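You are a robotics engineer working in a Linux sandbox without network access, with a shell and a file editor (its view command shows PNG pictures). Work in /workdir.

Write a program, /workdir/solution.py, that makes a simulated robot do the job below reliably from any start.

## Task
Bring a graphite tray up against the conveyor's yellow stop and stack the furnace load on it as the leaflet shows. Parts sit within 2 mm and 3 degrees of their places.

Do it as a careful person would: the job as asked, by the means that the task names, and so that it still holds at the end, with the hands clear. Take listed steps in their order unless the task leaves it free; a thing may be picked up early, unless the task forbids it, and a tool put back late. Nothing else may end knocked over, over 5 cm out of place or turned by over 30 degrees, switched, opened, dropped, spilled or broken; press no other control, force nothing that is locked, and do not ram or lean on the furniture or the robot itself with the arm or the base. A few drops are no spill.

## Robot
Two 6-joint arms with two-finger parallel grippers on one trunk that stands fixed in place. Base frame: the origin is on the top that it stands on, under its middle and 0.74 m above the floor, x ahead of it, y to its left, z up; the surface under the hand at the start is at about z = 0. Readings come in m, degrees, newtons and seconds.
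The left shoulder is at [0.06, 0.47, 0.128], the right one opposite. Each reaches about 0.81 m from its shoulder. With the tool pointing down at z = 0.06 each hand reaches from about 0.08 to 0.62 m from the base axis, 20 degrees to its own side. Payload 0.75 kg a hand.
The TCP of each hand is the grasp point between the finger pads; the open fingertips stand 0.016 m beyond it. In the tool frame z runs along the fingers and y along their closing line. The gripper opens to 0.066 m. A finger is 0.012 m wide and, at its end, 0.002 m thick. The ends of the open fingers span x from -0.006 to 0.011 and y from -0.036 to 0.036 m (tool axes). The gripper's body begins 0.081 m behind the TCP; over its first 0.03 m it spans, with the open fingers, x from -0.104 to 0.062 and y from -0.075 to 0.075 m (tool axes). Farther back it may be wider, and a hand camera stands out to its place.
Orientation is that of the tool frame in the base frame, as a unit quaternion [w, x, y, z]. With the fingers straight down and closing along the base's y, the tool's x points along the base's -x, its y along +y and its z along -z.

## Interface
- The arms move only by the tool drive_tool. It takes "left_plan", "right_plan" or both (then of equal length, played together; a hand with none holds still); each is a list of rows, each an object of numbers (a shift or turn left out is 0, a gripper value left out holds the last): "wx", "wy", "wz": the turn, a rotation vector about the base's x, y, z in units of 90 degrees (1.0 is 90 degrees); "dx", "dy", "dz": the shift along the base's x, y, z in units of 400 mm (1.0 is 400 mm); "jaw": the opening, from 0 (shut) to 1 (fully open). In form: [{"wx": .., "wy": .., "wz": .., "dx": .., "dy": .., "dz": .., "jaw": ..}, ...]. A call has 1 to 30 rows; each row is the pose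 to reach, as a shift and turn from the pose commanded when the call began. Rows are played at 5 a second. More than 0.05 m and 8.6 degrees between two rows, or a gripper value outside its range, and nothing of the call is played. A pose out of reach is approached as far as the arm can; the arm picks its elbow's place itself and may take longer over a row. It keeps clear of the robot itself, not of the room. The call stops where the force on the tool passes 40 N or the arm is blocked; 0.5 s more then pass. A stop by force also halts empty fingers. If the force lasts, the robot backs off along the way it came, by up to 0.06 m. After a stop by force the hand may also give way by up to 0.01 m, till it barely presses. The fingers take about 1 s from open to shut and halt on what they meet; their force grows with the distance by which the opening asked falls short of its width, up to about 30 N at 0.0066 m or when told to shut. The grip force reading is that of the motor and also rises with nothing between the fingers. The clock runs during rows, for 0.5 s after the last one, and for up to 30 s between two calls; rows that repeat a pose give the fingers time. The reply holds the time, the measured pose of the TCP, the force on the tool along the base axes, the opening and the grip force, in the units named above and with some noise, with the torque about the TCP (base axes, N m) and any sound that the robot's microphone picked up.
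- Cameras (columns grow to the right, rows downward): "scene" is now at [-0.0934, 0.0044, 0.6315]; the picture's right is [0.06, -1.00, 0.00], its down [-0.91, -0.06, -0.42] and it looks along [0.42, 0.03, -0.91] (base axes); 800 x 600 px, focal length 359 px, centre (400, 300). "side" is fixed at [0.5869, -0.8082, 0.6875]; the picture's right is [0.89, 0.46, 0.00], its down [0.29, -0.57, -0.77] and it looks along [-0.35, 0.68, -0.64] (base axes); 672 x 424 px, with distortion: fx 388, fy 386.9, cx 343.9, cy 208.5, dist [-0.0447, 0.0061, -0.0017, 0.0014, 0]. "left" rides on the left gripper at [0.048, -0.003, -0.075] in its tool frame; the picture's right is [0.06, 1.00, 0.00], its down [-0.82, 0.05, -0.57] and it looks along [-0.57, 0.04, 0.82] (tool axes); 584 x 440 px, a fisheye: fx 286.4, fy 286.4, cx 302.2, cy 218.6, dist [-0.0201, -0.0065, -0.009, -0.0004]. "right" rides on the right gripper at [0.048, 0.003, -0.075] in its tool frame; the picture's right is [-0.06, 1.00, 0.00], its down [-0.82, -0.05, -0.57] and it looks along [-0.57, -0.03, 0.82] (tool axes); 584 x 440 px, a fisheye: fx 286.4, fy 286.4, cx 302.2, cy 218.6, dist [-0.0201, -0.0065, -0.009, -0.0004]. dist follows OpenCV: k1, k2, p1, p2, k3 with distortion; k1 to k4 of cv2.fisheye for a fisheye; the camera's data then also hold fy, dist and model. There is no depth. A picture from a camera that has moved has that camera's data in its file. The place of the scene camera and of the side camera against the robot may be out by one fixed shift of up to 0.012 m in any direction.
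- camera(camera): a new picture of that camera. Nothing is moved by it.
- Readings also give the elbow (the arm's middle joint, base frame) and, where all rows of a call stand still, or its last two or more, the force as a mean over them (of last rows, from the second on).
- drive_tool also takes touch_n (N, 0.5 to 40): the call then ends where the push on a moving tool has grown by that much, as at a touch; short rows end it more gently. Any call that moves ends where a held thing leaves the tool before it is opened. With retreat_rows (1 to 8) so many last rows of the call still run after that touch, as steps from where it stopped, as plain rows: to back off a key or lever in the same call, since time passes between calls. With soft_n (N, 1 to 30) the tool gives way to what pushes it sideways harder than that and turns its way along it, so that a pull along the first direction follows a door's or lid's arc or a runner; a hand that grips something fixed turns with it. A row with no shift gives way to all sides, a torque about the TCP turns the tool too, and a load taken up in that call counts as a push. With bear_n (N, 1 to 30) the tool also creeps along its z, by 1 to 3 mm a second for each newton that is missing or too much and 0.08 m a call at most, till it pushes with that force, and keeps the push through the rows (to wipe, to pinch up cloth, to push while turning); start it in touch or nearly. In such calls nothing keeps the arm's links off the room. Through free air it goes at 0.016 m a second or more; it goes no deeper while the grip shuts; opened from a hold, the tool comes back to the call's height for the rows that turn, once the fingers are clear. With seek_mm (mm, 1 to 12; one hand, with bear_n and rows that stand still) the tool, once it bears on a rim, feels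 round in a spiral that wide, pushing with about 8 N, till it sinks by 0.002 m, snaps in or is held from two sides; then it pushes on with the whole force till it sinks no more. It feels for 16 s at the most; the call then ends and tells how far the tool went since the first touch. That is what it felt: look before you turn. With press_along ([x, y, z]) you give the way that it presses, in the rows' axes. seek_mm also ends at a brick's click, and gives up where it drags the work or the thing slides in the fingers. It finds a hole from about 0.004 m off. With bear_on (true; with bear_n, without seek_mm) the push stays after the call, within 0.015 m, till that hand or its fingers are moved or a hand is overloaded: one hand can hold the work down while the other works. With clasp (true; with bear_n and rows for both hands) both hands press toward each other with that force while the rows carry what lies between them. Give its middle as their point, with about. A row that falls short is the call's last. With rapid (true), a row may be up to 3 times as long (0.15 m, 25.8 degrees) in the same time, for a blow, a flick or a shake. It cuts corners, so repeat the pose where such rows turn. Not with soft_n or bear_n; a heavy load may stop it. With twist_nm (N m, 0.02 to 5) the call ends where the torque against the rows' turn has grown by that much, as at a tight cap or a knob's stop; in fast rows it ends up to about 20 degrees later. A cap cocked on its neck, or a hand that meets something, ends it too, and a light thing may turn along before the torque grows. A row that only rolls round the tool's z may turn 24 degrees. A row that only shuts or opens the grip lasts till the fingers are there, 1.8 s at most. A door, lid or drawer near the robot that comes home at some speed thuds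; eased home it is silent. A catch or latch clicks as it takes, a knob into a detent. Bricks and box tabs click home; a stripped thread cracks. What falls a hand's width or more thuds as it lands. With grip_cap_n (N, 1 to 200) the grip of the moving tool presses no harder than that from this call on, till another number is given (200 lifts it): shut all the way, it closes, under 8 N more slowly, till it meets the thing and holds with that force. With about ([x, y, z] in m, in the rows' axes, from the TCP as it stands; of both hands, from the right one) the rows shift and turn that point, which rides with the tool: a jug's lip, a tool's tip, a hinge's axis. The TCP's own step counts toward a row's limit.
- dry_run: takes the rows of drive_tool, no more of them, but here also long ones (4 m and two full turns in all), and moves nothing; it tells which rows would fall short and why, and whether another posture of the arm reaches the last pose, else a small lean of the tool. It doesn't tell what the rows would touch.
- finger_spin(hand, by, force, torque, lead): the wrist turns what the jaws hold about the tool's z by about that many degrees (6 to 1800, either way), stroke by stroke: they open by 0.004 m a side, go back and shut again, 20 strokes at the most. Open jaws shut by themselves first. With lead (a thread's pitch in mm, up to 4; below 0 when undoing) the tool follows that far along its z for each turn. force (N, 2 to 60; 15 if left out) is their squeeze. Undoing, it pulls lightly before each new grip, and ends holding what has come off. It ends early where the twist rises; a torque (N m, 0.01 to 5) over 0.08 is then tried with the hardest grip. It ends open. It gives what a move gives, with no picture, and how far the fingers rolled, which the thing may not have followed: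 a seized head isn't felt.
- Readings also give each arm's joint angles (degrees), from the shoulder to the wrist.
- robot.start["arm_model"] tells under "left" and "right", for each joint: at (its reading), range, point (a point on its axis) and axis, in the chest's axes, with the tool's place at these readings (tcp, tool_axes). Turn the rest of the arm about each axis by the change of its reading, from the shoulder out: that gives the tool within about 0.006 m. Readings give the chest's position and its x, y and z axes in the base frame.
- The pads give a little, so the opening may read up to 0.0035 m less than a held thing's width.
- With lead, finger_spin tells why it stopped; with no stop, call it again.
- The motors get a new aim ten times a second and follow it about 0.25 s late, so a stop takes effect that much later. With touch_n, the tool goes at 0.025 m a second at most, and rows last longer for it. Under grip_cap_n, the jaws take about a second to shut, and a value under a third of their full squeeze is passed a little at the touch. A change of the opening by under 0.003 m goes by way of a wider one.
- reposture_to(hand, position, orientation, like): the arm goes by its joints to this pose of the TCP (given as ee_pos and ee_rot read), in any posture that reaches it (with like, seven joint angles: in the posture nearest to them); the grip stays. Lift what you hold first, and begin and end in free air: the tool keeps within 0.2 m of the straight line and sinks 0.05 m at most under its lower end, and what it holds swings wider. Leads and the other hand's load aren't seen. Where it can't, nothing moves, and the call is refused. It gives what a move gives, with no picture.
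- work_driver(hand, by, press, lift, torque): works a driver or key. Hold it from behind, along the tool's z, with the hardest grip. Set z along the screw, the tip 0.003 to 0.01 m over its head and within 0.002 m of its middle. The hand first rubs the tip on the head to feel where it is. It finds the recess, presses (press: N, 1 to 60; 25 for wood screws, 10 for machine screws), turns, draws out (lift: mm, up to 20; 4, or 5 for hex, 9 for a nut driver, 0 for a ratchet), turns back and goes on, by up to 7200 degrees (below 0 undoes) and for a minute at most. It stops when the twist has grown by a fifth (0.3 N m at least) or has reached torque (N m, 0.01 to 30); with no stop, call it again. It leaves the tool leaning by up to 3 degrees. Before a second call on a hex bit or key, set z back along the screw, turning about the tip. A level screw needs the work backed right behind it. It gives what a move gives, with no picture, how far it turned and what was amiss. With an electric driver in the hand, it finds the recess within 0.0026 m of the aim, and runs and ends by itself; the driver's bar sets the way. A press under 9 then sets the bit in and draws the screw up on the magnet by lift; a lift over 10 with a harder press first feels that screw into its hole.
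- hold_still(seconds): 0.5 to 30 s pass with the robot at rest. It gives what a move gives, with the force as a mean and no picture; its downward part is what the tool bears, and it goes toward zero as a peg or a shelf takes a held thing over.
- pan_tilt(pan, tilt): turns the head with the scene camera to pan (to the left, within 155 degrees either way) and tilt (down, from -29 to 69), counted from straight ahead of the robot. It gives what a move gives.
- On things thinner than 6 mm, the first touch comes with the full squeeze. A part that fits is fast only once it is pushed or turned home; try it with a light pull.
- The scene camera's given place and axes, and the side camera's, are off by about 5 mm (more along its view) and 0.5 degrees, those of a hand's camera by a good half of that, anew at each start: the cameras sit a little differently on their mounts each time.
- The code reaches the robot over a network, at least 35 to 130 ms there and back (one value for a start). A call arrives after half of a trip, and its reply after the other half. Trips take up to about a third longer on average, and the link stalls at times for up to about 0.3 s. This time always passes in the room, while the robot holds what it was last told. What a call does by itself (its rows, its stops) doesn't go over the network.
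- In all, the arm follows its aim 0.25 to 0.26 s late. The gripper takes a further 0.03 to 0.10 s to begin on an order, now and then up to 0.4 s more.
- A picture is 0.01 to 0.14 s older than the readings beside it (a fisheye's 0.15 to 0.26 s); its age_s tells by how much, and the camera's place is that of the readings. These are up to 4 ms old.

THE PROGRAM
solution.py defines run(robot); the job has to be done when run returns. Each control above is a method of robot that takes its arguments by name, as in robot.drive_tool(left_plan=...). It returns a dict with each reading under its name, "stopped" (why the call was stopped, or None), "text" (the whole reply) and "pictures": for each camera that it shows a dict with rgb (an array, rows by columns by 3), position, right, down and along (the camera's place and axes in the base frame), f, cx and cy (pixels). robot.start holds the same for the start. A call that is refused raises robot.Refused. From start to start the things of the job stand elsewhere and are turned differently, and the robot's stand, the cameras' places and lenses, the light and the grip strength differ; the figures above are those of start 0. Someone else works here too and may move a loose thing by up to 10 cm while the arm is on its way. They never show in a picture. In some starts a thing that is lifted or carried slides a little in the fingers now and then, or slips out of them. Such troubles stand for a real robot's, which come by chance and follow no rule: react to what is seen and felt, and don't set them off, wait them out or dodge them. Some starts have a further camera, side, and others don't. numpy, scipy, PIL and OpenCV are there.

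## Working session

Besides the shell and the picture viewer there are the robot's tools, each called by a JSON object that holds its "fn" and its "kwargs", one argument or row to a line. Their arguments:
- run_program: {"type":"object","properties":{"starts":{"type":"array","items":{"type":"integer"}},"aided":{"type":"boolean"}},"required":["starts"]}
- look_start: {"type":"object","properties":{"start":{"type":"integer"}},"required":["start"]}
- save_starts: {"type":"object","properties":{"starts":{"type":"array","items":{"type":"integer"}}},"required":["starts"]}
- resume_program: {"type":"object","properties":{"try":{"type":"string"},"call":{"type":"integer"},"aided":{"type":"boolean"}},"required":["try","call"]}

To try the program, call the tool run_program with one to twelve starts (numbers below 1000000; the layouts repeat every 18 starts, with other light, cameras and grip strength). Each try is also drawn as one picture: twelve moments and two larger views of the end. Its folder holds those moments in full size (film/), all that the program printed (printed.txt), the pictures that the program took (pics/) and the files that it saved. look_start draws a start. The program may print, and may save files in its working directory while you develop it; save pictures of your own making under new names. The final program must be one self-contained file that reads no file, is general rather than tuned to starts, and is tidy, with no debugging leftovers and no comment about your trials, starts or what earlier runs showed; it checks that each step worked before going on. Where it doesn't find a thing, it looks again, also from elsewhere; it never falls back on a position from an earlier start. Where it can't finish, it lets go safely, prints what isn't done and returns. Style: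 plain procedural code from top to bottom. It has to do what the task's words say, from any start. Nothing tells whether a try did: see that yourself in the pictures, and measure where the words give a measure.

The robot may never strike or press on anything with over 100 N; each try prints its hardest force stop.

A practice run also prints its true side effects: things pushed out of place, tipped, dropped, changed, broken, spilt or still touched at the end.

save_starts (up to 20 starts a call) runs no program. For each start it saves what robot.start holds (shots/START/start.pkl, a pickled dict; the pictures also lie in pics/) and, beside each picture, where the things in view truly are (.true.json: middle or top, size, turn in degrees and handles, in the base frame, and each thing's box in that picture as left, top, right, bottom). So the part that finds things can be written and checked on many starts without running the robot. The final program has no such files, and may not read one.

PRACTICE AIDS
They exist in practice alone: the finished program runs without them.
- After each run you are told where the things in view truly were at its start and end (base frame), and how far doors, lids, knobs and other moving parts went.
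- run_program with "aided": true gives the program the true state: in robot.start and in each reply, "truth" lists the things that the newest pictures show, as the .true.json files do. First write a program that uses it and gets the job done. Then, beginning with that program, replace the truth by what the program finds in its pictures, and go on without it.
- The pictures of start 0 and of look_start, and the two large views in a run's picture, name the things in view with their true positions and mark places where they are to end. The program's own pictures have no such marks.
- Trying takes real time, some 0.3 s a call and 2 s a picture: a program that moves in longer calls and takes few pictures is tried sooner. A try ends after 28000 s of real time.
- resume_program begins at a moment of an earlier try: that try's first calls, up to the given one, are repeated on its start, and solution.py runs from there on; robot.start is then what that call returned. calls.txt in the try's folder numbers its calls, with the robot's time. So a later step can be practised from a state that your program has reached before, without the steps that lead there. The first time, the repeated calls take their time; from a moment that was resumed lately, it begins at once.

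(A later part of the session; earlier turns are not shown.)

{"fn": "run_program", "kwargs": {
  "starts": [65,81,82,83,84,85,86,87,88,89,90,91],
  "aided": true
}}

```text
start 65: the program ran to its end; ended at 1209 s after 585 calls; force stops 0; side effects: none; picture: runs/027_start65/film.png
truly, at the start (base frame, m): pocketed graphite tray middle [0.3, 0.115, 0.06], turned -89.0 degrees; pocketed graphite tray middle [0.3, 0.398, 0.06], turned -91.0 degrees; thick iron ring middle [0.064, -0.066, 0.007], turned -73.0 degrees; flanged iron bush middle [0.116, 0.093, 0.011], turned -33.0 degrees; thick iron ring middle [0.177, -0.242, 0.007], turned 112.0 degrees; flanged iron bush middle [0.441, -0.377, 0.011], turned 94.0 degrees; flanged iron bush middle [0.249, -0.316, 0.011], turned -99.0 degrees; thick iron ring middle [0.139, -0.067, 0.007], turned 33.0 degrees; flanged iron bush middle [0.426, -0.037, 0.011], turned 111.0 degrees; thick iron ring middle [0.396, -0.26, 0.007], turned -155.0 degrees; flanged iron bush middle [0.322, -0.324, 0.011], turned -79.0 degrees; thick iron ring middle [0.187, -0.379, 0.007], turned -2.0 degrees; flanged iron bush middle [0.6, -0.331, 0.011], turned -100.0 degrees; ceramic post middle [0.303, -0.479, 0.02], turned -36.0 degrees; ceramic post middle [0.39, -0.381, 0.02], turned -16.0 degrees; ceramic post middle [0.53, -0.306, 0.02], turned -18.0 degrees
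truly, at the end (base frame, m): pocketed graphite tray middle [0.299, 0.03, 0.06], turned -90.0 degrees; pocketed graphite tray middle [0.298, 0.03, 0.098], turned -90.0 degrees; thick iron ring middle [0.348, -0.029, 0.057], turned -125.0 degrees; flanged iron bush middle [0.345, 0.089, 0.099], turned -12.0 degrees; flanged iron bush middle [0.346, 0.03, 0.099], turned 133.0 degrees; flanged iron bush middle [0.347, -0.029, 0.099], turned -92.0 degrees; thick iron ring middle [0.346, 0.089, 0.057], turned 55.0 degrees; flanged iron bush middle [0.25, 0.029, 0.099], turned 180.0 degrees; thick iron ring middle [0.252, 0.088, 0.057], turned -117.0 degrees; flanged iron bush middle [0.251, -0.028, 0.099], turned -171.0 degrees; thick iron ring middle [0.252, 0.029, 0.057], turned -62.0 degrees; flanged iron bush middle [0.249, 0.087, 0.099], turned -45.0 degrees; ceramic post middle [0.364, -0.075, 0.07], turned 25.0 degrees; ceramic post middle [0.232, 0.133, 0.07], turned 45.0 degrees; ceramic post middle [0.234, -0.075, 0.07], turned 36.0 degrees; ceramic post middle [0.364, 0.134, 0.07], turned -33.0 degrees
[585 1209s] travel right [ 340.  -469.9  220. ] q [ -2. -94.  97.   3.  89.  -1.] miss [-0.2  -0.31 -0.02  0.18  0.24 -0.  ]
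The load is stacked against the stop.

start 81: the program ran to its end; ended at 1115 s after 545 calls; force stops 0; side effects: none; picture: runs/027_start81/film.png
truly, at the start (base frame, m): pocketed graphite tray middle [0.3, 0.115, 0.06], turned -89.0 degrees; pocketed graphite tray middle [0.3, 0.398, 0.06], turned -91.0 degrees; thick iron ring middle [0.183, -0.169, 0.007], turned -61.0 degrees; flanged iron bush middle [0.482, -0.263, 0.011], turned 53.0 degrees; thick iron ring middle [0.218, -0.26, 0.007], turned -54.0 degrees; flanged iron bush middle [0.172, 0.052, 0.011], turned 2.0 degrees; thick iron ring middle [0.128, -0.274, 0.007], turned -75.0 degrees; flanged iron bush middle [0.125, -0.089, 0.011], turned 154.0 degrees; thick iron ring middle [0.326, -0.164, 0.007], turned -3.0 degrees; flanged iron bush middle [0.507, -0.119, 0.011], turned -123.0 degrees; thick iron ring middle [0.326, -0.226, 0.007], turned -143.0 degrees; flanged iron bush middle [0.302, -0.435, 0.011], turned 177.0 degrees; thick iron ring middle [0.412, -0.292, 0.007], turned -156.0 degrees; flanged iron bush middle [0.022, -0.329, 0.011], turned -140.0 degrees; ceramic post middle [0.172, -0.371, 0.02], turned 124.0 degrees; ceramic post middle [0.451, -0.431, 0.02], turned 116.0 degrees
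truly, at the end (base frame, m): pocketed graphite tray middle [0.3, 0.03, 0.06], turned -90.0 degrees; pocketed graphite tray middle [0.299, 0.029, 0.098], turned -90.0 degrees; thick iron ring middle [0.252, 0.03, 0.057], turned -53.0 degrees; flanged iron bush middle [0.348, 0.03, 0.099], turned 84.0 degrees; thick iron ring middle [0.251, -0.03, 0.057], turned 104.0 degrees; flanged iron bush middle [0.251, 0.088, 0.099], turned -65.0 degrees; thick iron ring middle [0.348, -0.028, 0.057], turned -96.0 degrees; flanged iron bush middle [0.346, 0.089, 0.099], turned -164.0 degrees; thick iron ring middle [0.348, 0.088, 0.057], turned 14.0 degrees; flanged iron bush middle [0.349, -0.029, 0.099], turned -115.0 degrees; thick iron ring middle [0.252, 0.088, 0.057], turned -129.0 degrees; flanged iron bush middle [0.252, 0.03, 0.099], turned -113.0 degrees; thick iron ring middle [0.348, 0.029, 0.057], turned -137.0 degrees; flanged iron bush middle [0.251, -0.029, 0.099], turned 175.0 degrees; ceramic post middle [0.234, -0.075, 0.07], turned -175.0 degrees; ceramic post middle [0.366, -0.075, 0.07], turned -176.0 degrees
[545 1115s] travel right [ 340.  -469.9  220. ] q [ -0. -94.  96.  -0.  90.  -2.] miss [ 0.2  -0.35 -0.11 -0.1   0.36  0.31]
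The load is stacked against the stop.

start 82: the program ran to its end; ended at 1329 s after 626 calls; force stops 0; side effects: none; picture: runs/027_start82/film.png
truly, at the start (base frame, m): pocketed graphite tray middle [0.3, 0.165, 0.06], turned -89.0 degrees; pocketed graphite tray middle [0.3, 0.448, 0.06], turned -91.0 degrees; thick iron ring middle [0.13, -0.06, 0.007], turned 109.0 degrees; flanged iron bush middle [0.559, -0.374, 0.011], turned -97.0 degrees; thick iron ring middle [0.021, -0.111, 0.007], turned -164.0 degrees; flanged iron bush middle [0.398, -0.43, 0.011], turned -85.0 degrees; thick iron ring middle [0.267, -0.411, 0.007], turned -74.0 degrees; flanged iron bush middle [0.424, -0.363, 0.011], turned -84.0 degrees; thick iron ring middle [0.225, -0.093, 0.007], turned -16.0 degrees; flanged iron bush middle [0.449, -0.29, 0.011], turned -57.0 degrees; thick iron ring middle [0.28, -0.172, 0.007], turned -102.0 degrees; flanged iron bush middle [0.325, -0.113, 0.011], turned 105.0 degrees; thick iron ring middle [0.346, -0.325, 0.007], turned -107.0 degrees; flanged iron bush middle [0.332, -0.39, 0.011], turned 14.0 degrees; ceramic post middle [0.397, -0.167, 0.02], turned -159.0 degrees; ceramic post middle [0.195, -0.16, 0.02], turned 110.0 degrees
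truly, at the end (base frame, m): pocketed graphite tray middle [0.3, 0.08, 0.06], turned -90.0 degrees; pocketed graphite tray middle [0.299, 0.081, 0.098], turned -90.0 degrees; thick iron ring middle [0.349, 0.137, 0.057], turned 143.0 degrees; flanged iron bush middle [0.348, 0.024, 0.099], turned -55.0 degrees; thick iron ring middle [0.349, 0.022, 0.057], turned 165.0 degrees; flanged iron bush middle [0.251, 0.079, 0.099], turned -7.0 degrees; thick iron ring middle [0.253, 0.021, 0.057], turned -22.0 degrees; flanged iron bush middle [0.345, 0.14, 0.099], turned 19.0 degrees; thick iron ring middle [0.252, 0.081, 0.057], turned -38.0 degrees; flanged iron bush middle [0.348, 0.081, 0.099], turned -13.0 degrees; thick iron ring middle [0.348, 0.08, 0.057], turned -82.0 degrees; flanged iron bush middle [0.251, 0.023, 0.099], turned 99.0 degrees; thick iron ring middle [0.252, 0.137, 0.057], turned -67.0 degrees; flanged iron bush middle [0.25, 0.139, 0.099], turned 113.0 degrees; ceramic post middle [0.366, -0.024, 0.07], turned -145.0 degrees; ceramic post middle [0.365, 0.185, 0.07], turned 140.0 degrees
[626 1329s] travel right [ 340. -470.  220.] q [ -1. -94.  96.   1.  89.  -3.] miss [-0.46 -0.29 -1.1   0.36  0.92 -0.27]
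The load is stacked against the stop.

start 83: the program ran to its end; ended at 1346 s after 643 calls; force stops 0; side effects: none; picture: runs/027_start83/film.png
truly, at the start (base frame, m): pocketed graphite tray middle [0.3, 0.115, 0.06], turned -89.0 degrees; pocketed graphite tray middle [0.3, 0.398, 0.06], turned -91.0 degrees; thick iron ring middle [0.064, -0.066, 0.007], turned -73.0 degrees; flanged iron bush middle [0.116, 0.093, 0.011], turned -33.0 degrees; thick iron ring middle [0.177, -0.242, 0.007], turned 112.0 degrees; flanged iron bush middle [0.441, -0.377, 0.011], turned 94.0 degrees; thick iron ring middle [0.068, -0.329, 0.007], turned -116.0 degrees; flanged iron bush middle [0.249, -0.316, 0.011], turned -99.0 degrees; thick iron ring middle [0.139, -0.067, 0.007], turned 33.0 degrees; flanged iron bush middle [0.426, -0.037, 0.011], turned 111.0 degrees; thick iron ring middle [0.396, -0.26, 0.007], turned -155.0 degrees; flanged iron bush middle [0.322, -0.324, 0.011], turned -79.0 degrees; thick iron ring middle [0.187, -0.379, 0.007], turned -2.0 degrees; flanged iron bush middle [0.6, -0.331, 0.011], turned -100.0 degrees; ceramic post middle [0.303, -0.479, 0.02], turned -36.0 degrees; ceramic post middle [0.39, -0.381, 0.02], turned -16.0 degrees
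truly, at the end (base frame, m): pocketed graphite tray middle [0.3, 0.029, 0.06], turned -90.0 degrees; pocketed graphite tray middle [0.299, 0.029, 0.098], turned -90.0 degrees; thick iron ring middle [0.253, -0.029, 0.057], turned -86.0 degrees; flanged iron bush middle [0.346, 0.088, 0.099], turned -12.0 degrees; thick iron ring middle [0.348, 0.029, 0.057], turned 112.0 degrees; flanged iron bush middle [0.251, 0.028, 0.099], turned 145.0 degrees; thick iron ring middle [0.349, -0.029, 0.057], turned 117.0 degrees; flanged iron bush middle [0.251, -0.03, 0.099], turned -76.0 degrees; thick iron ring middle [0.348, 0.088, 0.057], turned 55.0 degrees; flanged iron bush middle [0.347, -0.03, 0.099], turned 174.0 degrees; thick iron ring middle [0.252, 0.086, 0.057], turned -121.0 degrees; flanged iron bush middle [0.346, 0.028, 0.099], turned -48.0 degrees; thick iron ring middle [0.251, 0.028, 0.057], turned -61.0 degrees; flanged iron bush middle [0.25, 0.087, 0.099], turned -45.0 degrees; ceramic post middle [0.366, -0.075, 0.07], turned 25.0 degrees; ceramic post middle [0.234, 0.133, 0.07], turned 45.0 degrees
[643 1346s] travel right [ 339.9 -470.   220. ] q [ -2. -94.  96.   3.  89.  -1.] miss [-0.06 -0.6  -0.11  0.44  0.4   0.13]
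The load is stacked against the stop.

start 84: the program ran to its end; ended at 1187 s after 568 calls; force stops 0; side effects: none; picture: runs/027_start84/film.png
truly, at the start (base frame, m): pocketed graphite tray middle [0.3, 0.115, 0.06], turned -89.0 degrees; pocketed graphite tray middle [0.3, 0.398, 0.06], turned -91.0 degrees; thick iron ring middle [0.073, -0.224, 0.007], turned -72.0 degrees; flanged iron bush middle [0.158, -0.038, 0.011], turned -174.0 degrees; thick iron ring middle [0.197, -0.315, 0.007], turned -3.0 degrees; flanged iron bush middle [0.361, -0.176, 0.011], turned 70.0 degrees; thick iron ring middle [0.24, -0.396, 0.007], turned -81.0 degrees; flanged iron bush middle [0.554, -0.16, 0.011], turned 36.0 degrees; thick iron ring middle [0.195, -0.154, 0.007], turned -49.0 degrees; flanged iron bush middle [0.135, -0.319, 0.011], turned -31.0 degrees; thick iron ring middle [0.213, -0.254, 0.007], turned 144.0 degrees; flanged iron bush middle [0.339, -0.303, 0.011], turned -83.0 degrees; thick iron ring middle [0.283, -0.296, 0.007], turned 158.0 degrees; flanged iron bush middle [0.36, -0.357, 0.011], turned -47.0 degrees; ceramic post middle [0.492, -0.324, 0.02], turned 153.0 degrees; ceramic post middle [0.489, -0.094, 0.02], turned 55.0 degrees
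truly, at the end (base frame, m): pocketed graphite tray middle [0.3, 0.029, 0.06], turned -90.0 degrees; pocketed graphite tray middle [0.3, 0.029, 0.098], turned -90.0 degrees; thick iron ring middle [0.253, 0.029, 0.057], turned -96.0 degrees; flanged iron bush middle [0.348, 0.087, 0.099], turned 132.0 degrees; thick iron ring middle [0.348, -0.028, 0.057], turned 6.0 degrees; flanged iron bush middle [0.349, 0.028, 0.099], turned 85.0 degrees; thick iron ring middle [0.252, -0.03, 0.057], turned -37.0 degrees; flanged iron bush middle [0.252, 0.028, 0.099], turned 71.0 degrees; thick iron ring middle [0.35, 0.086, 0.057], turned -44.0 degrees; flanged iron bush middle [0.252, -0.029, 0.099], turned -25.0 degrees; thick iron ring middle [0.348, 0.03, 0.057], turned 142.0 degrees; flanged iron bush middle [0.252, 0.087, 0.099], turned -45.0 degrees; thick iron ring middle [0.253, 0.087, 0.057], turned -164.0 degrees; flanged iron bush middle [0.348, -0.029, 0.099], turned -5.0 degrees; ceramic post middle [0.366, 0.133, 0.07], turned -156.0 degrees; ceramic post middle [0.366, -0.075, 0.07], turned 62.0 degrees
[568 1187s] travel right [ 340. -470.  220.] q [  0. -94.  97.   1.  87.  -1.] miss [-0.45 -0.45 -0.3   0.24  0.25 -0.58]
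The load is stacked against the stop.

start 85: the program ran to its end; ended at 1052 s after 522 calls; force stops 0; side effects: none; picture: runs/027_start85/film.png
truly, at the start (base frame, m): pocketed graphite tray middle [0.3, 0.115, 0.06], turned -89.0 degrees; pocketed graphite tray middle [0.3, 0.398, 0.06], turned -91.0 degrees; thick iron ring middle [0.098, 0.011, 0.007], turned 66.0 degrees; flanged iron bush middle [0.182, -0.166, 0.011], turned 0.0 degrees; thick iron ring middle [0.158, -0.308, 0.007], turned 51.0 degrees; flanged iron bush middle [0.302, -0.438, 0.011], turned 173.0 degrees; thick iron ring middle [0.236, -0.226, 0.007], turned -15.0 degrees; flanged iron bush middle [0.344, -0.493, 0.011], turned 47.0 degrees; thick iron ring middle [0.398, -0.24, 0.007], turned 49.0 degrees; flanged iron bush middle [0.422, 0.1, 0.011], turned -72.0 degrees; thick iron ring middle [0.239, -0.283, 0.007], turned -175.0 degrees; flanged iron bush middle [0.129, -0.23, 0.011], turned 64.0 degrees; thick iron ring middle [0.399, -0.3, 0.007], turned 150.0 degrees; flanged iron bush middle [0.213, -0.482, 0.011], turned -157.0 degrees; ceramic post middle [0.433, -0.492, 0.02], turned 47.0 degrees; ceramic post middle [0.522, -0.384, 0.02], turned -4.0 degrees
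truly, at the end (base frame, m): pocketed graphite tray middle [0.3, 0.029, 0.06], turned -90.0 degrees; pocketed graphite tray middle [0.299, 0.03, 0.098], turned -90.0 degrees; thick iron ring middle [0.347, 0.087, 0.057], turned 15.0 degrees; flanged iron bush middle [0.251, 0.088, 0.099], turned 1.0 degrees; thick iron ring middle [0.252, -0.03, 0.057], turned 58.0 degrees; flanged iron bush middle [0.348, -0.028, 0.099], turned -142.0 degrees; thick iron ring middle [0.348, 0.03, 0.057], turned -15.0 degrees; flanged iron bush middle [0.347, 0.03, 0.099], turned 107.0 degrees; thick iron ring middle [0.348, -0.029, 0.057], turned 65.0 degrees; flanged iron bush middle [0.346, 0.089, 0.099], turned -122.0 degrees; thick iron ring middle [0.253, 0.029, 0.057], turned -146.0 degrees; flanged iron bush middle [0.252, 0.03, 0.099], turned 66.0 degrees; flanged iron bush middle [0.25, -0.029, 0.099], turned -134.0 degrees; ceramic post middle [0.365, 0.134, 0.07], turned 168.0 degrees; ceramic post middle [0.234, 0.133, 0.07], turned 57.0 degrees; ceramic post middle [0.234, -0.074, 0.07], turned 29.0 degrees
[522 1052s] travel right [ 340.  -470.1  220. ] q [  1. -94.  96.  -3.  88.   3.] miss [ 0.02 -0.43 -0.37  0.09  0.36  0.11]
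The load is stacked against the stop.

start 86: the program ran to its end; ended at 1040 s after 517 calls; force stops 0; side effects: none; picture: runs/027_start86/film.png
truly, at the start (base frame, m): pocketed graphite tray middle [0.302, 0.121, 0.06], turned -89.0 degrees; pocketed graphite tray middle [0.3, 0.398, 0.06], turned -91.0 degrees; thick iron ring middle [0.083, -0.087, 0.007], turned -101.0 degrees; flanged iron bush middle [0.258, -0.382, 0.011], turned -112.0 degrees; thick iron ring middle [0.151, -0.131, 0.007], turned 180.0 degrees; flanged iron bush middle [0.172, -0.021, 0.011], turned -38.0 degrees; thick iron ring middle [0.221, -0.314, 0.007], turned -77.0 degrees; flanged iron bush middle [0.567, -0.25, 0.011], turned 120.0 degrees; thick iron ring middle [0.263, -0.192, 0.007], turned -161.0 degrees; flanged iron bush middle [0.381, -0.363, 0.011], turned 110.0 degrees; thick iron ring middle [0.316, -0.274, 0.007], turned -178.0 degrees; flanged iron bush middle [0.566, -0.316, 0.011], turned 59.0 degrees; thick iron ring middle [0.368, -0.218, 0.007], turned -34.0 degrees; flanged iron bush middle [0.141, -0.227, 0.011], turned -30.0 degrees; ceramic post middle [0.305, -0.134, 0.02], turned -151.0 degrees; ceramic post middle [0.445, -0.123, 0.02], turned -114.0 degrees
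truly, at the end (base frame, m): pocketed graphite tray middle [0.3, 0.029, 0.06], turned -90.0 degrees; pocketed graphite tray middle [0.301, 0.029, 0.098], turned -90.0 degrees; thick iron ring middle [0.348, 0.087, 0.057], turned -101.0 degrees; flanged iron bush middle [0.252, -0.029, 0.099], turned -68.0 degrees; thick iron ring middle [0.253, 0.087, 0.057], turned -172.0 degrees; flanged iron bush middle [0.348, 0.088, 0.099], turned -96.0 degrees; flanged iron bush middle [0.252, 0.029, 0.099], turned 174.0 degrees; thick iron ring middle [0.253, 0.029, 0.057], turned -139.0 degrees; flanged iron bush middle [0.348, 0.028, 0.099], turned 156.0 degrees; flanged iron bush middle [0.253, 0.089, 0.099], turned 110.0 degrees; thick iron ring middle [0.348, -0.028, 0.057], turned -18.0 degrees; flanged iron bush middle [0.348, -0.03, 0.099], turned -53.0 degrees; ceramic post middle [0.235, 0.134, 0.07], turned -151.0 degrees; ceramic post middle [0.366, 0.134, 0.07], turned 171.0 degrees; ceramic post middle [0.235, -0.075, 0.07], turned 17.0 degrees; ceramic post middle [0.367, -0.074, 0.07], turned 65.0 degrees
[517 1040s] travel right [ 340.2 -469.9  220. ] q [ -2. -94.  96.   5.  88.  -4.] miss [ 0.07 -0.71  0.05 -0.01  0.13  0.19]
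The load is stacked against the stop.

start 87: the program ran to its end; ended at 1379 s after 650 calls; force stops 0; side effects: none; picture: runs/027_start87/film.png
truly, at the start (base frame, m): pocketed graphite tray middle [0.3, 0.115, 0.06], turned -89.0 degrees; pocketed graphite tray middle [0.3, 0.398, 0.06], turned -91.0 degrees; thick iron ring middle [0.345, -0.2, 0.007], turned 81.0 degrees; flanged iron bush middle [0.077, -0.278, 0.011], turned 59.0 degrees; thick iron ring middle [0.258, -0.197, 0.007], turned 20.0 degrees; flanged iron bush middle [0.525, -0.222, 0.011], turned -51.0 degrees; thick iron ring middle [0.189, -0.271, 0.007], turned -114.0 degrees; flanged iron bush middle [0.145, -0.2, 0.011], turned -122.0 degrees; thick iron ring middle [0.396, -0.142, 0.007], turned -40.0 degrees; flanged iron bush middle [0.385, -0.5, 0.011], turned 110.0 degrees; thick iron ring middle [0.412, -0.212, 0.007], turned -127.0 degrees; flanged iron bush middle [0.464, -0.379, 0.011], turned 131.0 degrees; thick iron ring middle [0.369, -0.369, 0.007], turned 173.0 degrees; flanged iron bush middle [0.423, -0.301, 0.011], turned 143.0 degrees; ceramic post middle [0.11, 0.022, 0.02], turned 143.0 degrees; ceramic post middle [0.597, -0.387, 0.02], turned 68.0 degrees
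truly, at the end (base frame, m): pocketed graphite tray middle [0.301, 0.03, 0.06], turned -90.0 degrees; pocketed graphite tray middle [0.3, 0.029, 0.098], turned -90.0 degrees; thick iron ring middle [0.349, 0.088, 0.057], turned 106.0 degrees; flanged iron bush middle [0.252, -0.03, 0.099], turned -144.0 degrees; thick iron ring middle [0.349, 0.029, 0.057], turned 20.0 degrees; flanged iron bush middle [0.347, 0.086, 0.099], turned -16.0 degrees; thick iron ring middle [0.349, -0.029, 0.057], turned -113.0 degrees; flanged iron bush middle [0.349, 0.028, 0.099], turned -136.0 degrees; thick iron ring middle [0.253, -0.028, 0.057], turned -76.0 degrees; flanged iron bush middle [0.252, 0.028, 0.099], turned 177.0 degrees; flanged iron bush middle [0.252, 0.087, 0.099], turned -169.0 degrees; flanged iron bush middle [0.347, -0.03, 0.099], turned 172.0 degrees; ceramic post middle [0.366, 0.133, 0.07], turned 105.0 degrees; ceramic post middle [0.234, 0.133, 0.07], turned 127.0 degrees; ceramic post middle [0.367, -0.075, 0.07], turned -141.0 degrees; ceramic post middle [0.234, -0.075, 0.07], turned -61.0 degrees
[650 1379s] travel right [ 339.9 -470.   220. ] q [ -3. -93.  96.   4.  89.   1.] miss [-0.19 -0.64  0.11 -0.08  0.38  0.07]
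The load is stacked against the stop.

start 88: the program ran to its end; ended at 1026 s after 537 calls; force stops 0; side effects: none; picture: runs/027_start88/film.png
truly, at the start (base frame, m): pocketed graphite tray middle [0.3, 0.065, 0.06], turned -89.0 degrees; pocketed graphite tray middle [0.3, 0.348, 0.06], turned -91.0 degrees; thick iron ring middle [0.257, -0.312, 0.007], turned 30.0 degrees; flanged iron bush middle [0.11, -0.122, 0.011], turned -87.0 degrees; thick iron ring middle [0.131, -0.3, 0.007], turned -17.0 degrees; flanged iron bush middle [0.421, -0.401, 0.011], turned -13.0 degrees; thick iron ring middle [0.208, -0.405, 0.007], turned -103.0 degrees; flanged iron bush middle [0.287, -0.454, 0.011], turned 63.0 degrees; thick iron ring middle [0.161, -0.202, 0.007], turned -84.0 degrees; flanged iron bush middle [0.226, -0.25, 0.011], turned 9.0 degrees; thick iron ring middle [0.359, -0.315, 0.007], turned -13.0 degrees; flanged iron bush middle [0.329, -0.234, 0.011], turned -156.0 degrees; thick iron ring middle [0.291, -0.394, 0.007], turned -162.0 degrees; flanged iron bush middle [0.436, -0.077, 0.011], turned 167.0 degrees; ceramic post middle [0.47, -0.182, 0.02], turned 72.0 degrees; ceramic post middle [0.405, -0.252, 0.02], turned -176.0 degrees
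truly, at the end (base frame, m): pocketed graphite tray middle [0.302, -0.02, 0.06], turned -90.0 degrees; pocketed graphite tray middle [0.301, -0.019, 0.098], turned -90.0 degrees; thick iron ring middle [0.349, -0.02, 0.057], turned 45.0 degrees; flanged iron bush middle [0.347, 0.04, 0.099], turned -72.0 degrees; thick iron ring middle [0.35, -0.079, 0.057], turned -33.0 degrees; flanged iron bush middle [0.348, -0.019, 0.099], turned 30.0 degrees; thick iron ring middle [0.255, -0.078, 0.057], turned -66.0 degrees; flanged iron bush middle [0.252, -0.021, 0.099], turned 130.0 degrees; thick iron ring middle [0.254, 0.037, 0.057], turned -94.0 degrees; flanged iron bush middle [0.349, -0.078, 0.099], turned 33.0 degrees; thick iron ring middle [0.349, 0.038, 0.057], turned 16.0 degrees; flanged iron bush middle [0.254, 0.038, 0.099], turned -134.0 degrees; thick iron ring middle [0.253, -0.02, 0.057], turned -109.0 degrees; flanged iron bush middle [0.252, -0.079, 0.099], turned -122.0 degrees; ceramic post middle [0.368, -0.124, 0.07], turned 117.0 degrees; ceramic post middle [0.367, 0.084, 0.07], turned -146.0 degrees
[537 1026s] travel right [ 340.  -470.1  220. ] q [ -1. -93.  96.   1.  88.   2.] miss [-0.03 -0.61  0.05  0.08  0.23 -0.06]
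The load is stacked against the stop.

start 89: the program ran to its end; ended at 1032 s after 522 calls; force stops 0; side effects: none; picture: runs/027_start89/film.png
truly, at the start (base frame, m): pocketed graphite tray middle [0.3, 0.115, 0.06], turned -89.0 degrees; pocketed graphite tray middle [0.3, 0.398, 0.06], turned -91.0 degrees; thick iron ring middle [0.061, -0.089, 0.007], turned -127.0 degrees; flanged iron bush middle [0.559, -0.122, 0.011], turned -44.0 degrees; thick iron ring middle [0.048, -0.193, 0.007], turned 4.0 degrees; flanged iron bush middle [0.56, -0.339, 0.011], turned -133.0 degrees; thick iron ring middle [0.201, -0.354, 0.007], turned 93.0 degrees; flanged iron bush middle [0.252, -0.297, 0.011], turned -17.0 degrees; thick iron ring middle [0.347, -0.189, 0.007], turned 148.0 degrees; flanged iron bush middle [0.355, -0.388, 0.011], turned 3.0 degrees; thick iron ring middle [0.23, -0.16, 0.007], turned -178.0 degrees; flanged iron bush middle [0.472, -0.4, 0.011], turned -93.0 degrees; thick iron ring middle [0.313, -0.293, 0.007], turned -14.0 degrees; flanged iron bush middle [0.089, -0.347, 0.011], turned 107.0 degrees; ceramic post middle [0.449, -0.28, 0.02], turned 122.0 degrees; ceramic post middle [0.309, -0.47, 0.02], turned -114.0 degrees
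truly, at the end (base frame, m): pocketed graphite tray middle [0.299, 0.029, 0.06], turned -90.0 degrees; pocketed graphite tray middle [0.299, 0.03, 0.098], turned -90.0 degrees; thick iron ring middle [0.252, -0.029, 0.057], turned -38.0 degrees; flanged iron bush middle [0.252, 0.089, 0.099], turned -5.0 degrees; thick iron ring middle [0.251, 0.03, 0.057], turned -18.0 degrees; flanged iron bush middle [0.348, 0.088, 0.099], turned -86.0 degrees; thick iron ring middle [0.348, -0.029, 0.057], turned 22.0 degrees; flanged iron bush middle [0.251, 0.029, 0.099], turned 5.0 degrees; thick iron ring middle [0.252, 0.089, 0.057], turned 172.0 degrees; flanged iron bush middle [0.348, 0.029, 0.099], turned 58.0 degrees; thick iron ring middle [0.348, 0.088, 0.057], turned -163.0 degrees; flanged iron bush middle [0.347, -0.028, 0.099], turned -46.0 degrees; thick iron ring middle [0.347, 0.03, 0.057], turned 16.0 degrees; flanged iron bush middle [0.252, -0.029, 0.099], turned 20.0 degrees; ceramic post middle [0.233, 0.133, 0.07], turned 167.0 degrees; ceramic post middle [0.365, 0.134, 0.07], turned -8.0 degrees
[522 1032s] travel right [ 339.9 -470.1  220. ] q [  0. -94.  97.  -2.  88.  -3.] miss [-0.33 -0.26 -0.47  0.4   0.26 -0.14]
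The load is stacked against the stop.

start 90: the program ran to its end; ended at 1206 s after 577 calls; force stops 0; side effects: none; picture: runs/027_start90/film.png
truly, at the start (base frame, m): pocketed graphite tray middle [0.3, 0.115, 0.06], turned -89.0 degrees; pocketed graphite tray middle [0.3, 0.398, 0.06], turned -91.0 degrees; thick iron ring middle [0.259, -0.205, 0.007], turned -65.0 degrees; flanged iron bush middle [0.482, -0.214, 0.011], turned -36.0 degrees; thick iron ring middle [0.132, -0.152, 0.007], turned 174.0 degrees; flanged iron bush middle [0.133, -0.36, 0.011], turned 28.0 degrees; thick iron ring middle [0.241, -0.386, 0.007], turned -3.0 degrees; flanged iron bush middle [0.524, -0.361, 0.011], turned 65.0 degrees; thick iron ring middle [0.382, -0.226, 0.007], turned 37.0 degrees; flanged iron bush middle [0.475, -0.48, 0.011], turned -104.0 degrees; thick iron ring middle [0.411, -0.164, 0.007], turned 154.0 degrees; flanged iron bush middle [0.156, -0.229, 0.011], turned -54.0 degrees; thick iron ring middle [0.374, -0.313, 0.007], turned 77.0 degrees; flanged iron bush middle [0.434, -0.37, 0.011], turned -7.0 degrees; ceramic post middle [0.318, -0.312, 0.02], turned -16.0 degrees; ceramic post middle [0.318, -0.37, 0.02], turned -54.0 degrees
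truly, at the end (base frame, m): pocketed graphite tray middle [0.3, 0.03, 0.06], turned -90.0 degrees; pocketed graphite tray middle [0.3, 0.029, 0.098], turned -90.0 degrees; thick iron ring middle [0.348, 0.029, 0.057], turned -85.0 degrees; flanged iron bush middle [0.347, 0.028, 0.099], turned -7.0 degrees; thick iron ring middle [0.347, 0.088, 0.057], turned -156.0 degrees; flanged iron bush middle [0.252, -0.029, 0.099], turned 109.0 degrees; thick iron ring middle [0.252, -0.028, 0.057], turned 34.0 degrees; flanged iron bush middle [0.252, 0.087, 0.099], turned 124.0 degrees; thick iron ring middle [0.253, 0.029, 0.057], turned 66.0 degrees; flanged iron bush middle [0.348, -0.029, 0.099], turned -46.0 degrees; thick iron ring middle [0.348, -0.029, 0.057], turned 138.0 degrees; flanged iron bush middle [0.253, 0.03, 0.099], turned -63.0 degrees; thick iron ring middle [0.252, 0.088, 0.057], turned 120.0 degrees; flanged iron bush middle [0.348, 0.086, 0.099], turned 37.0 degrees; ceramic post middle [0.366, 0.134, 0.07], turned 65.0 degrees; ceramic post middle [0.366, -0.074, 0.07], turned -1.0 degrees
[577 1206s] travel right [ 339.9 -470.1  220. ] q [ -4. -94.  97.   8.  88.   1.] miss [-0.16 -0.51 -0.12 -0.41  0.31  0.07]
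The load is stacked against the stop.

start 91: the program ran to its end; ended at 1339 s after 629 calls; force stops 0; side effects: none; picture: runs/027_start91/film.png
truly, at the start (base frame, m): pocketed graphite tray middle [0.301, 0.131, 0.06], turned -90.0 degrees; pocketed graphite tray middle [0.3, 0.398, 0.06], turned -91.0 degrees; thick iron ring middle [0.112, -0.181, 0.007], turned -156.0 degrees; flanged iron bush middle [0.407, -0.139, 0.011], turned -103.0 degrees; thick iron ring middle [0.227, -0.298, 0.007], turned 14.0 degrees; flanged iron bush middle [0.553, -0.199, 0.011], turned -36.0 degrees; thick iron ring middle [0.165, -0.34, 0.007], turned 158.0 degrees; flanged iron bush middle [0.141, -0.079, 0.011], turned 14.0 degrees; thick iron ring middle [0.339, -0.176, 0.007], turned -91.0 degrees; flanged iron bush middle [0.43, -0.28, 0.011], turned 25.0 degrees; thick iron ring middle [0.251, -0.241, 0.007], turned -174.0 degrees; flanged iron bush middle [0.42, -0.014, 0.011], turned -117.0 degrees; thick iron ring middle [0.322, -0.251, 0.007], turned -130.0 degrees; flanged iron bush middle [0.174, -0.401, 0.011], turned -168.0 degrees; ceramic post middle [0.378, -0.302, 0.02], turned 89.0 degrees; ceramic post middle [0.323, -0.436, 0.02], turned 31.0 degrees
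truly, at the end (base frame, m): pocketed graphite tray middle [0.3, 0.03, 0.06], turned -90.0 degrees; pocketed graphite tray middle [0.299, 0.029, 0.098], turned -90.0 degrees; thick iron ring middle [0.347, 0.029, 0.057], turned -176.0 degrees; flanged iron bush middle [0.251, 0.029, 0.099], turned -148.0 degrees; thick iron ring middle [0.347, -0.029, 0.057], turned 37.0 degrees; flanged iron bush middle [0.251, 0.087, 0.099], turned 0.0 degrees; thick iron ring middle [0.251, -0.03, 0.057], turned 136.0 degrees; flanged iron bush middle [0.347, 0.087, 0.099], turned 55.0 degrees; thick iron ring middle [0.349, 0.088, 0.057], turned -76.0 degrees; flanged iron bush middle [0.346, -0.029, 0.099], turned 60.0 degrees; thick iron ring middle [0.252, 0.088, 0.057], turned -151.0 degrees; flanged iron bush middle [0.348, 0.03, 0.099], turned -63.0 degrees; thick iron ring middle [0.251, 0.028, 0.057], turned -100.0 degrees; flanged iron bush middle [0.25, -0.03, 0.099], turned 155.0 degrees; ceramic post middle [0.234, -0.075, 0.07], turned 143.0 degrees; ceramic post middle [0.365, -0.074, 0.07], turned 98.0 degrees
[629 1339s] travel right [ 340. -470.  220.] q [ -3. -94.  97.   4.  89.  -7.] miss [-0.02 -0.67  0.17  0.06  0.23  0.28]
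The load is stacked against the stop.
```

```bash
cd /workdir; python tmp/chk.py runs/027_start*; grep -H "Setback" runs/027_start*/log.txt | cut -c1-160
```

```text
027_start65 lower [-1.  1.] ring [ 0.17 -0.67] post [-0.5  -0.75] upper [-1.  0.] bush [ 0.   -0.33] bushL [-1.   -0.33] max 2.2 []
027_start81 lower [0. 1.] ring [-0.17 -0.5 ] post [ 0. -1.] upper [-1. -1.] bush [0.5  0.83] bushL [-0.5  -0.17] max 2.2 ['post unseen', 'post unseen']
027_start82 lower [0. 1.] ring [ 0.5  -0.33] post [-0.5  0.5] upper [-1.  1.] bush [-0.17  0.  ] bushL [-1.17  1.  ] max 3.6 ['post unseen', 'post unseen']
027_start83 lower [0. 0.] ring [ 0.17 -0.17] post [0. 0.] upper [-1.  0.] bush [-0.5 -0.5] bushL [-1.5 -0.5] max 2.2 ['post unseen', 'post unseen']
027_start84 lower [0. 0.] ring [0.67 0.  ] post [0. 0.] upper [0. 0.] bush [ 0.17 -0.33] bushL [ 0.17 -0.33] max 1.4 ['post unseen', 'post unseen']
027_start85 lower [0. 0.] ring [0. 0.] post [-0.33  0.67] upper [-1.  1.] bush [0. 0.] bushL [-1.  1.] max 2.8 ['post unseen']
027_start86 lower [0. 0.] ring [0.67 0.  ] post [0.67 0.67] upper [1. 0.] bush [-0.83  0.17] bushL [0.17 0.17] max 2.2 ['post unseen']
027_start87 lower [1. 1.] ring [-0.17 -0.67] post [-1. -1.] upper [-1. -1.] bush [-0.17 -0.83] bushL [-1.17 -1.83] max 2.8 ['post unseen', 'post unseen']
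027_start88 lower [2. 1.] ring [-0.33 -0.33] post [-0.5  0. ] upper [-1.  1.] bush [-0.67 -0.83] bushL [-1.67  0.17] max 3.6 ['post unseen', 'post unseen']
027_start89 lower [-1.  0.] ring [0.67 0.83] post [0.  0.5] upper [0. 1.] bush [ 0.67 -0.33] bushL [0.67 0.67] max 2.2 ['post unseen', 'post unseen']
027_start90 lower [0. 1.] ring [ 0.  -0.5] post [0. 0.] upper [ 0. -1.] bush [ 0.   -0.17] bushL [ 0.   -1.17] max 2.2 ['post unseen', 'post unseen']
027_start91 lower [0. 1.] ring [-0.5 -1. ] post [-0.5 -0.5] upper [-1. -1.] bush [-0.17  0.  ] bushL [-1.17 -1.  ] max 2.8 ['post unseen', 'post unseen']
ring [ 0.14 -0.28] [0.73 0.84]
post [-0.21 -0.07] [0.62 0.7 ]
upper [-0.58  0.  ] [0.64 0.82]
bush [-0.1  -0.19] [0.84 0.88]
bushL [-0.68 -0.19] [1.03 1.13]
runs/027_start65/log.txt:Setback: the right arm was stopped (stopped in row 9 (right hand): the held thing left the tool; the commanded pose is now the measured
runs/027_start65/log.txt:Setback: the bush has been moved.
runs/027_start81/log.txt:Setback: the right arm was stopped (stopped in row 12 (right hand): the held thing left the tool; the commanded pose is now the measure
runs/027_start81/log.txt:Setback: the right arm was stopped (stopped in row 12 (right hand): the held thing left the tool; the commanded pose is now the measure
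runs/027_start81/log.txt:Setback: the ring has been moved.
runs/027_start82/log.txt:Setback: the bush has slipped out of the right hand.
runs/027_start83/log.txt:Setback: the ring is no longer where it was.
runs/027_start83/log.txt:Setback: the ring is no longer where it was.
runs/027_start83/log.txt:Setback: the right hand missed the ring.
runs/027_start83/log.txt:Setback: the ring is no longer where it was.
runs/027_start86/log.txt:Setback: the ring is no longer where it was.
runs/027_start86/log.txt:Setback: the ring is no longer where it was.
runs/027_start87/log.txt:Setback: the ring is no longer where it was.
runs/027_start87/log.txt:Setback: the right arm was stopped (stopped in row 11 (right hand): the held thing left the tool; the commanded pose is now the measure
runs/027_start87/log.txt:Setback: the bush has been moved.
runs/027_start87/log.txt:Setback: the bush has been moved.
runs/027_start87/log.txt:Setback: the bush has slipped out of the right hand.
runs/027_start87/log.txt:Setback: the right arm was stopped (stopped in row 1 (right hand): the held thing left the tool; the commanded pose is now the measured
runs/027_start88/log.txt:Setback: the right arm was stopped (stopped in row 12 (right hand): the held thing left the tool; the commanded pose is now the measure
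runs/027_start89/log.txt:Setback: the right arm was stopped (stopped in row 12 (right hand): the held thing left the tool; the commanded pose is now the measure
runs/027_start90/log.txt:Setback: the bush has been moved.
runs/027_start90/log.txt:Setback: the bush is no longer where it was.
runs/027_start91/log.txt:Setback: the right arm was stopped (stopped in row 11 (right hand): the held thing left the tool; the commanded pose is now the measure
runs/027_start91/log.txt:Setback: the ring cannot be made out in the fingers.
runs/027_start91/log.txt:Setback: the right arm was stopped (stopped in row 1 (right hand): the held thing left the tool; the commanded pose is now the measured
runs/027_start91/log.txt:Setback: the right hand missed the bush.
runs/027_start91/log.txt:Setback: the bush is no longer where it was.
```

```bash
cd /workdir; python tmp/chk.py runs/01[678]_start* runs/020_* | tail -5; python tmp/chk.py runs/02[567]_start* | cut -c1-120; grep -H "TRAY SET" runs/027_start*/log.txt | cut -c1-160
```

```text
ring [ 0.15 -0.09] [0.7  0.92]
post [-0.15  0.21] [0.63 0.65]
upper [-0.12  0.16] [0.59 0.92]
bush [-0.13 -0.07] [0.84 0.87]
bushL [-0.24  0.08] [0.9 1.3]
025_start1006 lower [-1.  0.] ring [-0.17  0.  ] post [0.   0.33] upper [-1.  1.] bush [0.5 0. ] bushL [-0.5  1. ] max 2
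025_start1008 lower [-1.  1.] ring [ 0.33 -0.67] post [-0.5 -0.5] upper [0. 0.] bush [-0.33  0.  ] bushL [-0.33  0.  ] m
025_start1009 lower [-1.  1.] ring [ 0.5  -0.67] post [0. 0.] upper [ 0. -1.] bush [0.   0.67] bushL [ 0.   -0.33] max 1
025_start60 lower [0. 0.] ring [0.33 0.5 ] post [0.  0.5] upper [1. 0.] bush [-0.83  0.33] bushL [0.17 0.33] max 1.4 ['p
025_start65 lower [0. 1.] ring [-0.5 -1. ] post [ 0.   -0.75] upper [-1. -1.] bush [0.  0.2] bushL [-1.  -0.8] max 2.0 [
025_start72 lower [0. 0.] ring [-0.67  0.17] post [-1.  -0.5] upper [ 0. -1.] bush [-0.5  0. ] bushL [-0.5 -1. ] max 2.2
025_start73 lower [-1.  0.] ring [0.17 0.  ] post [-0.5  0. ] upper [0. 0.] bush [0.17 0.5 ] bushL [0.17 0.5 ] max 1.4 [
025_start77 lower [0. 0.] ring [-0.17  0.17] post [0. 0.] upper [-1.  1.] bush [-0.33  0.  ] bushL [-1.33  1.  ] max 2.2
026_start74 lower [-1.  0.] ring [0.33 0.33] post [0. 1.] upper [1. 0.] bush [-0.67 -0.33] bushL [ 0.33 -0.33] max 2.0 [
026_start75 lower [1. 0.] ring [-0.33  0.17] post [-1.  1.] upper [-1.  1.] bush [-0.17 -0.33] bushL [-1.17  0.67] max 2
026_start76 lower [0. 1.] ring [ 0.   -0.67] post [ 1.  -0.5] upper [ 0. -1.] bush [0.33 0.17] bushL [ 0.33 -0.83] max 2
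026_start78 lower [0. 0.] ring [0.17 0.  ] post [0.  0.5] upper [0. 0.] bush [-0.67  0.  ] bushL [-0.67  0.  ] max 1.4 [
026_start79 lower [0. 1.] ring [ 0.17 -0.17] post [ 0.5 -1. ] upper [ 0. -2.] bush [-0.17  0.5 ] bushL [-0.17 -1.5 ] max
026_start80 lower [1. 0.] ring [-0.67  0.33] post [-0.5  0. ] upper [-1.  0.] bush [ 0.5 -0.5] bushL [-0.5 -0.5] max 1.4
027_start65 lower [-1.  1.] ring [ 0.17 -0.67] post [-0.5  -0.75] upper [-1.  0.] bush [ 0.   -0.33] bushL [-1.   -0.33]
027_start81 lower [0. 1.] ring [-0.17 -0.5 ] post [ 0. -1.] upper [-1. -1.] bush [0.5  0.83] bushL [-0.5  -0.17] max 2.2
027_start82 lower [0. 1.] ring [ 0.5  -0.33] post [-0.5  0.5] upper [-1.  1.] bush [-0.17  0.  ] bushL [-1.17  1.  ] max
027_start83 lower [0. 0.] ring [ 0.17 -0.17] post [0. 0.] upper [-1.  0.] bush [-0.5 -0.5] bushL [-1.5 -0.5] max 2.2 ['p
027_start84 lower [0. 0.] ring [0.67 0.  ] post [0. 0.] upper [0. 0.] bush [ 0.17 -0.33] bushL [ 0.17 -0.33] max 1.4 ['p
027_start85 lower [0. 0.] ring [0. 0.] post [-0.33  0.67] upper [-1.  1.] bush [0. 0.] bushL [-1.  1.] max 2.8 ['post un
027_start86 lower [0. 0.] ring [0.67 0.  ] post [0.67 0.67] upper [1. 0.] bush [-0.83  0.17] bushL [0.17 0.17] max 2.2 [
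027_start87 lower [1. 1.] ring [-0.17 -0.67] post [-1. -1.] upper [-1. -1.] bush [-0.17 -0.83] bushL [-1.17 -1.83] max 2
027_start88 lower [2. 1.] ring [-0.33 -0.33] post [-0.5  0. ] upper [-1.  1.] bush [-0.67 -0.83] bushL [-1.67  0.17] max
027_start89 lower [-1.  0.] ring [0.67 0.83] post [0.  0.5] upper [0. 1.] bush [ 0.67 -0.33] bushL [0.67 0.67] max 2.2 [
027_start90 lower [0. 1.] ring [ 0.  -0.5] post [0. 0.] upper [ 0. -1.] bush [ 0.   -0.17] bushL [ 0.   -1.17] max 2.2 [
027_start91 lower [0. 1.] ring [-0.5 -1. ] post [-0.5 -0.5] upper [-1. -1.] bush [-0.17  0.  ] bushL [-1.17 -1.  ] max 2
ring [ 0.04 -0.19] [0.71 0.84]
post [-0.17 -0.05] [0.61 0.7 ]
upper [-0.38 -0.12] [0.68 0.85]
bush [-0.13 -0.05] [0.78 0.85]
bushL [-0.51 -0.15] [0.92 1.08]
runs/027_start65/log.txt:[79 174s] TRAY SET [ -0.99 129.14  52.82] [-0.03  0.13  0.05] ([299, 36, 60], 0, -90.0)
runs/027_start65/log.txt:[383 782s] TRAY SET [ -0.75 122.88  89.77] [-0.06  0.05  0.08] ([299, 29, 98], 0, -90.0)
runs/027_start81/log.txt:[60 135s] TRAY SET [ -0.56 129.46  52.84] [0.03 0.12 0.11] ([300, 37, 60], 0, -90.0)
runs/027_start81/log.txt:[396 810s] TRAY SET [ -0.21 122.89  89.61] [-0.15  0.22  0.18] ([299, 29, 98], 0, -90.0)
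runs/027_start82/log.txt:[65 156s] TRAY SET [  0.25 129.01  52.67] [-0.17  0.2   0.31] ([300, 86, 60], 0, -90.0)
runs/027_start82/log.txt:[414 852s] TRAY SET [ -0.23 124.82  90.08] [0.47 0.17 0.29] ([299, 81, 98], 0, -90.0)
runs/027_start83/log.txt:[90 210s] TRAY SET [ -1.77 129.85  52.89] [0.07 0.06 0.05] ([298, 37, 60], 0, -90.0)
runs/027_start83/log.txt:[497 1044s] TRAY SET [ -0.59 122.25  89.09] [-0.35  0.02 -0.01] ([299, 29, 98], 0, -90.0)
runs/027_start84/log.txt:[71 173s] TRAY SET [  0.23 129.07  52.64] [-0.15  0.23  0.2 ] ([300, 36, 60], 0, -90.0)
runs/027_start84/log.txt:[403 843s] TRAY SET [  0.58 122.03  90.19] [-0.1   0.39 -0.12] ([300, 29, 98], 0, -90.0)
runs/027_start85/log.txt:[64 149s] TRAY SET [  0.15 129.62  52.92] [ 0.05 -0.04 -0.01] ([300, 37, 60], 0, -90.0)
runs/027_start85/log.txt:[370 743s] TRAY SET [ -0.24 123.34  89.47] [-0.25 -0.02  0.04] ([299, 30, 98], 0, -90.0)
runs/027_start86/log.txt:[58 134s] TRAY SET [ -0.87 129.08  52.58] [-0.16  0.12 -0.18] ([299, 36, 60], 0, -90.0)
runs/027_start86/log.txt:[385 770s] TRAY SET [  0.38 122.79  90.58] [-0.11  0.43  0.27] ([301, 29, 98], 0, -90.0)
runs/027_start87/log.txt:[62 144s] TRAY SET [ -0.63 129.16  52.78] [-0.16  0.13 -0.11] ([299, 36, 60], 0, -90.0)
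runs/027_start87/log.txt:[432 868s] TRAY SET [ -0.19 122.12  89.63] [-0.08  0.2   0.16] ([300, 28, 98], 0, -90.0)
runs/027_start88/log.txt:[57 126s] TRAY SET [ -0.85 128.89  52.81] [-0.1   0.15 -0.09] ([299, -14, 60], 0, -90.0)
runs/027_start88/log.txt:[389 735s] TRAY SET [  0.9  123.84  88.71] [-0.36  0.39  0.28] ([301, -20, 98], 0, -90.0)
runs/027_start89/log.txt:[61 135s] TRAY SET [ -0.82 128.9   52.71] [-0.15  0.15  0.06] ([299, 36, 60], 0, -90.0)
runs/027_start89/log.txt:[366 725s] TRAY SET [ -0.39 122.94  89.83] [0.06 0.27 0.2 ] ([299, 29, 98], 0, -90.0)
runs/027_start90/log.txt:[62 142s] TRAY SET [ -0.49 129.5   52.85] [0.03 0.21 0.38] ([299, 37, 60], 0, -90.0)
runs/027_start90/log.txt:[402 826s] TRAY SET [  0.24 122.33  90.33] [-0.02  0.35  0.04] ([300, 29, 98], 0, -90.0)
runs/027_start91/log.txt:[92 230s] TRAY SET [ -1.29 129.27  52.78] [-0.11  0.2   0.3 ] ([299, 36, 60], 0, -90.0)
runs/027_start91/log.txt:[467 993s] TRAY SET [ -0.21 122.78  89.77] [-0.09  0.23 -0.08] ([299, 29, 98], 0, -90.0)
```

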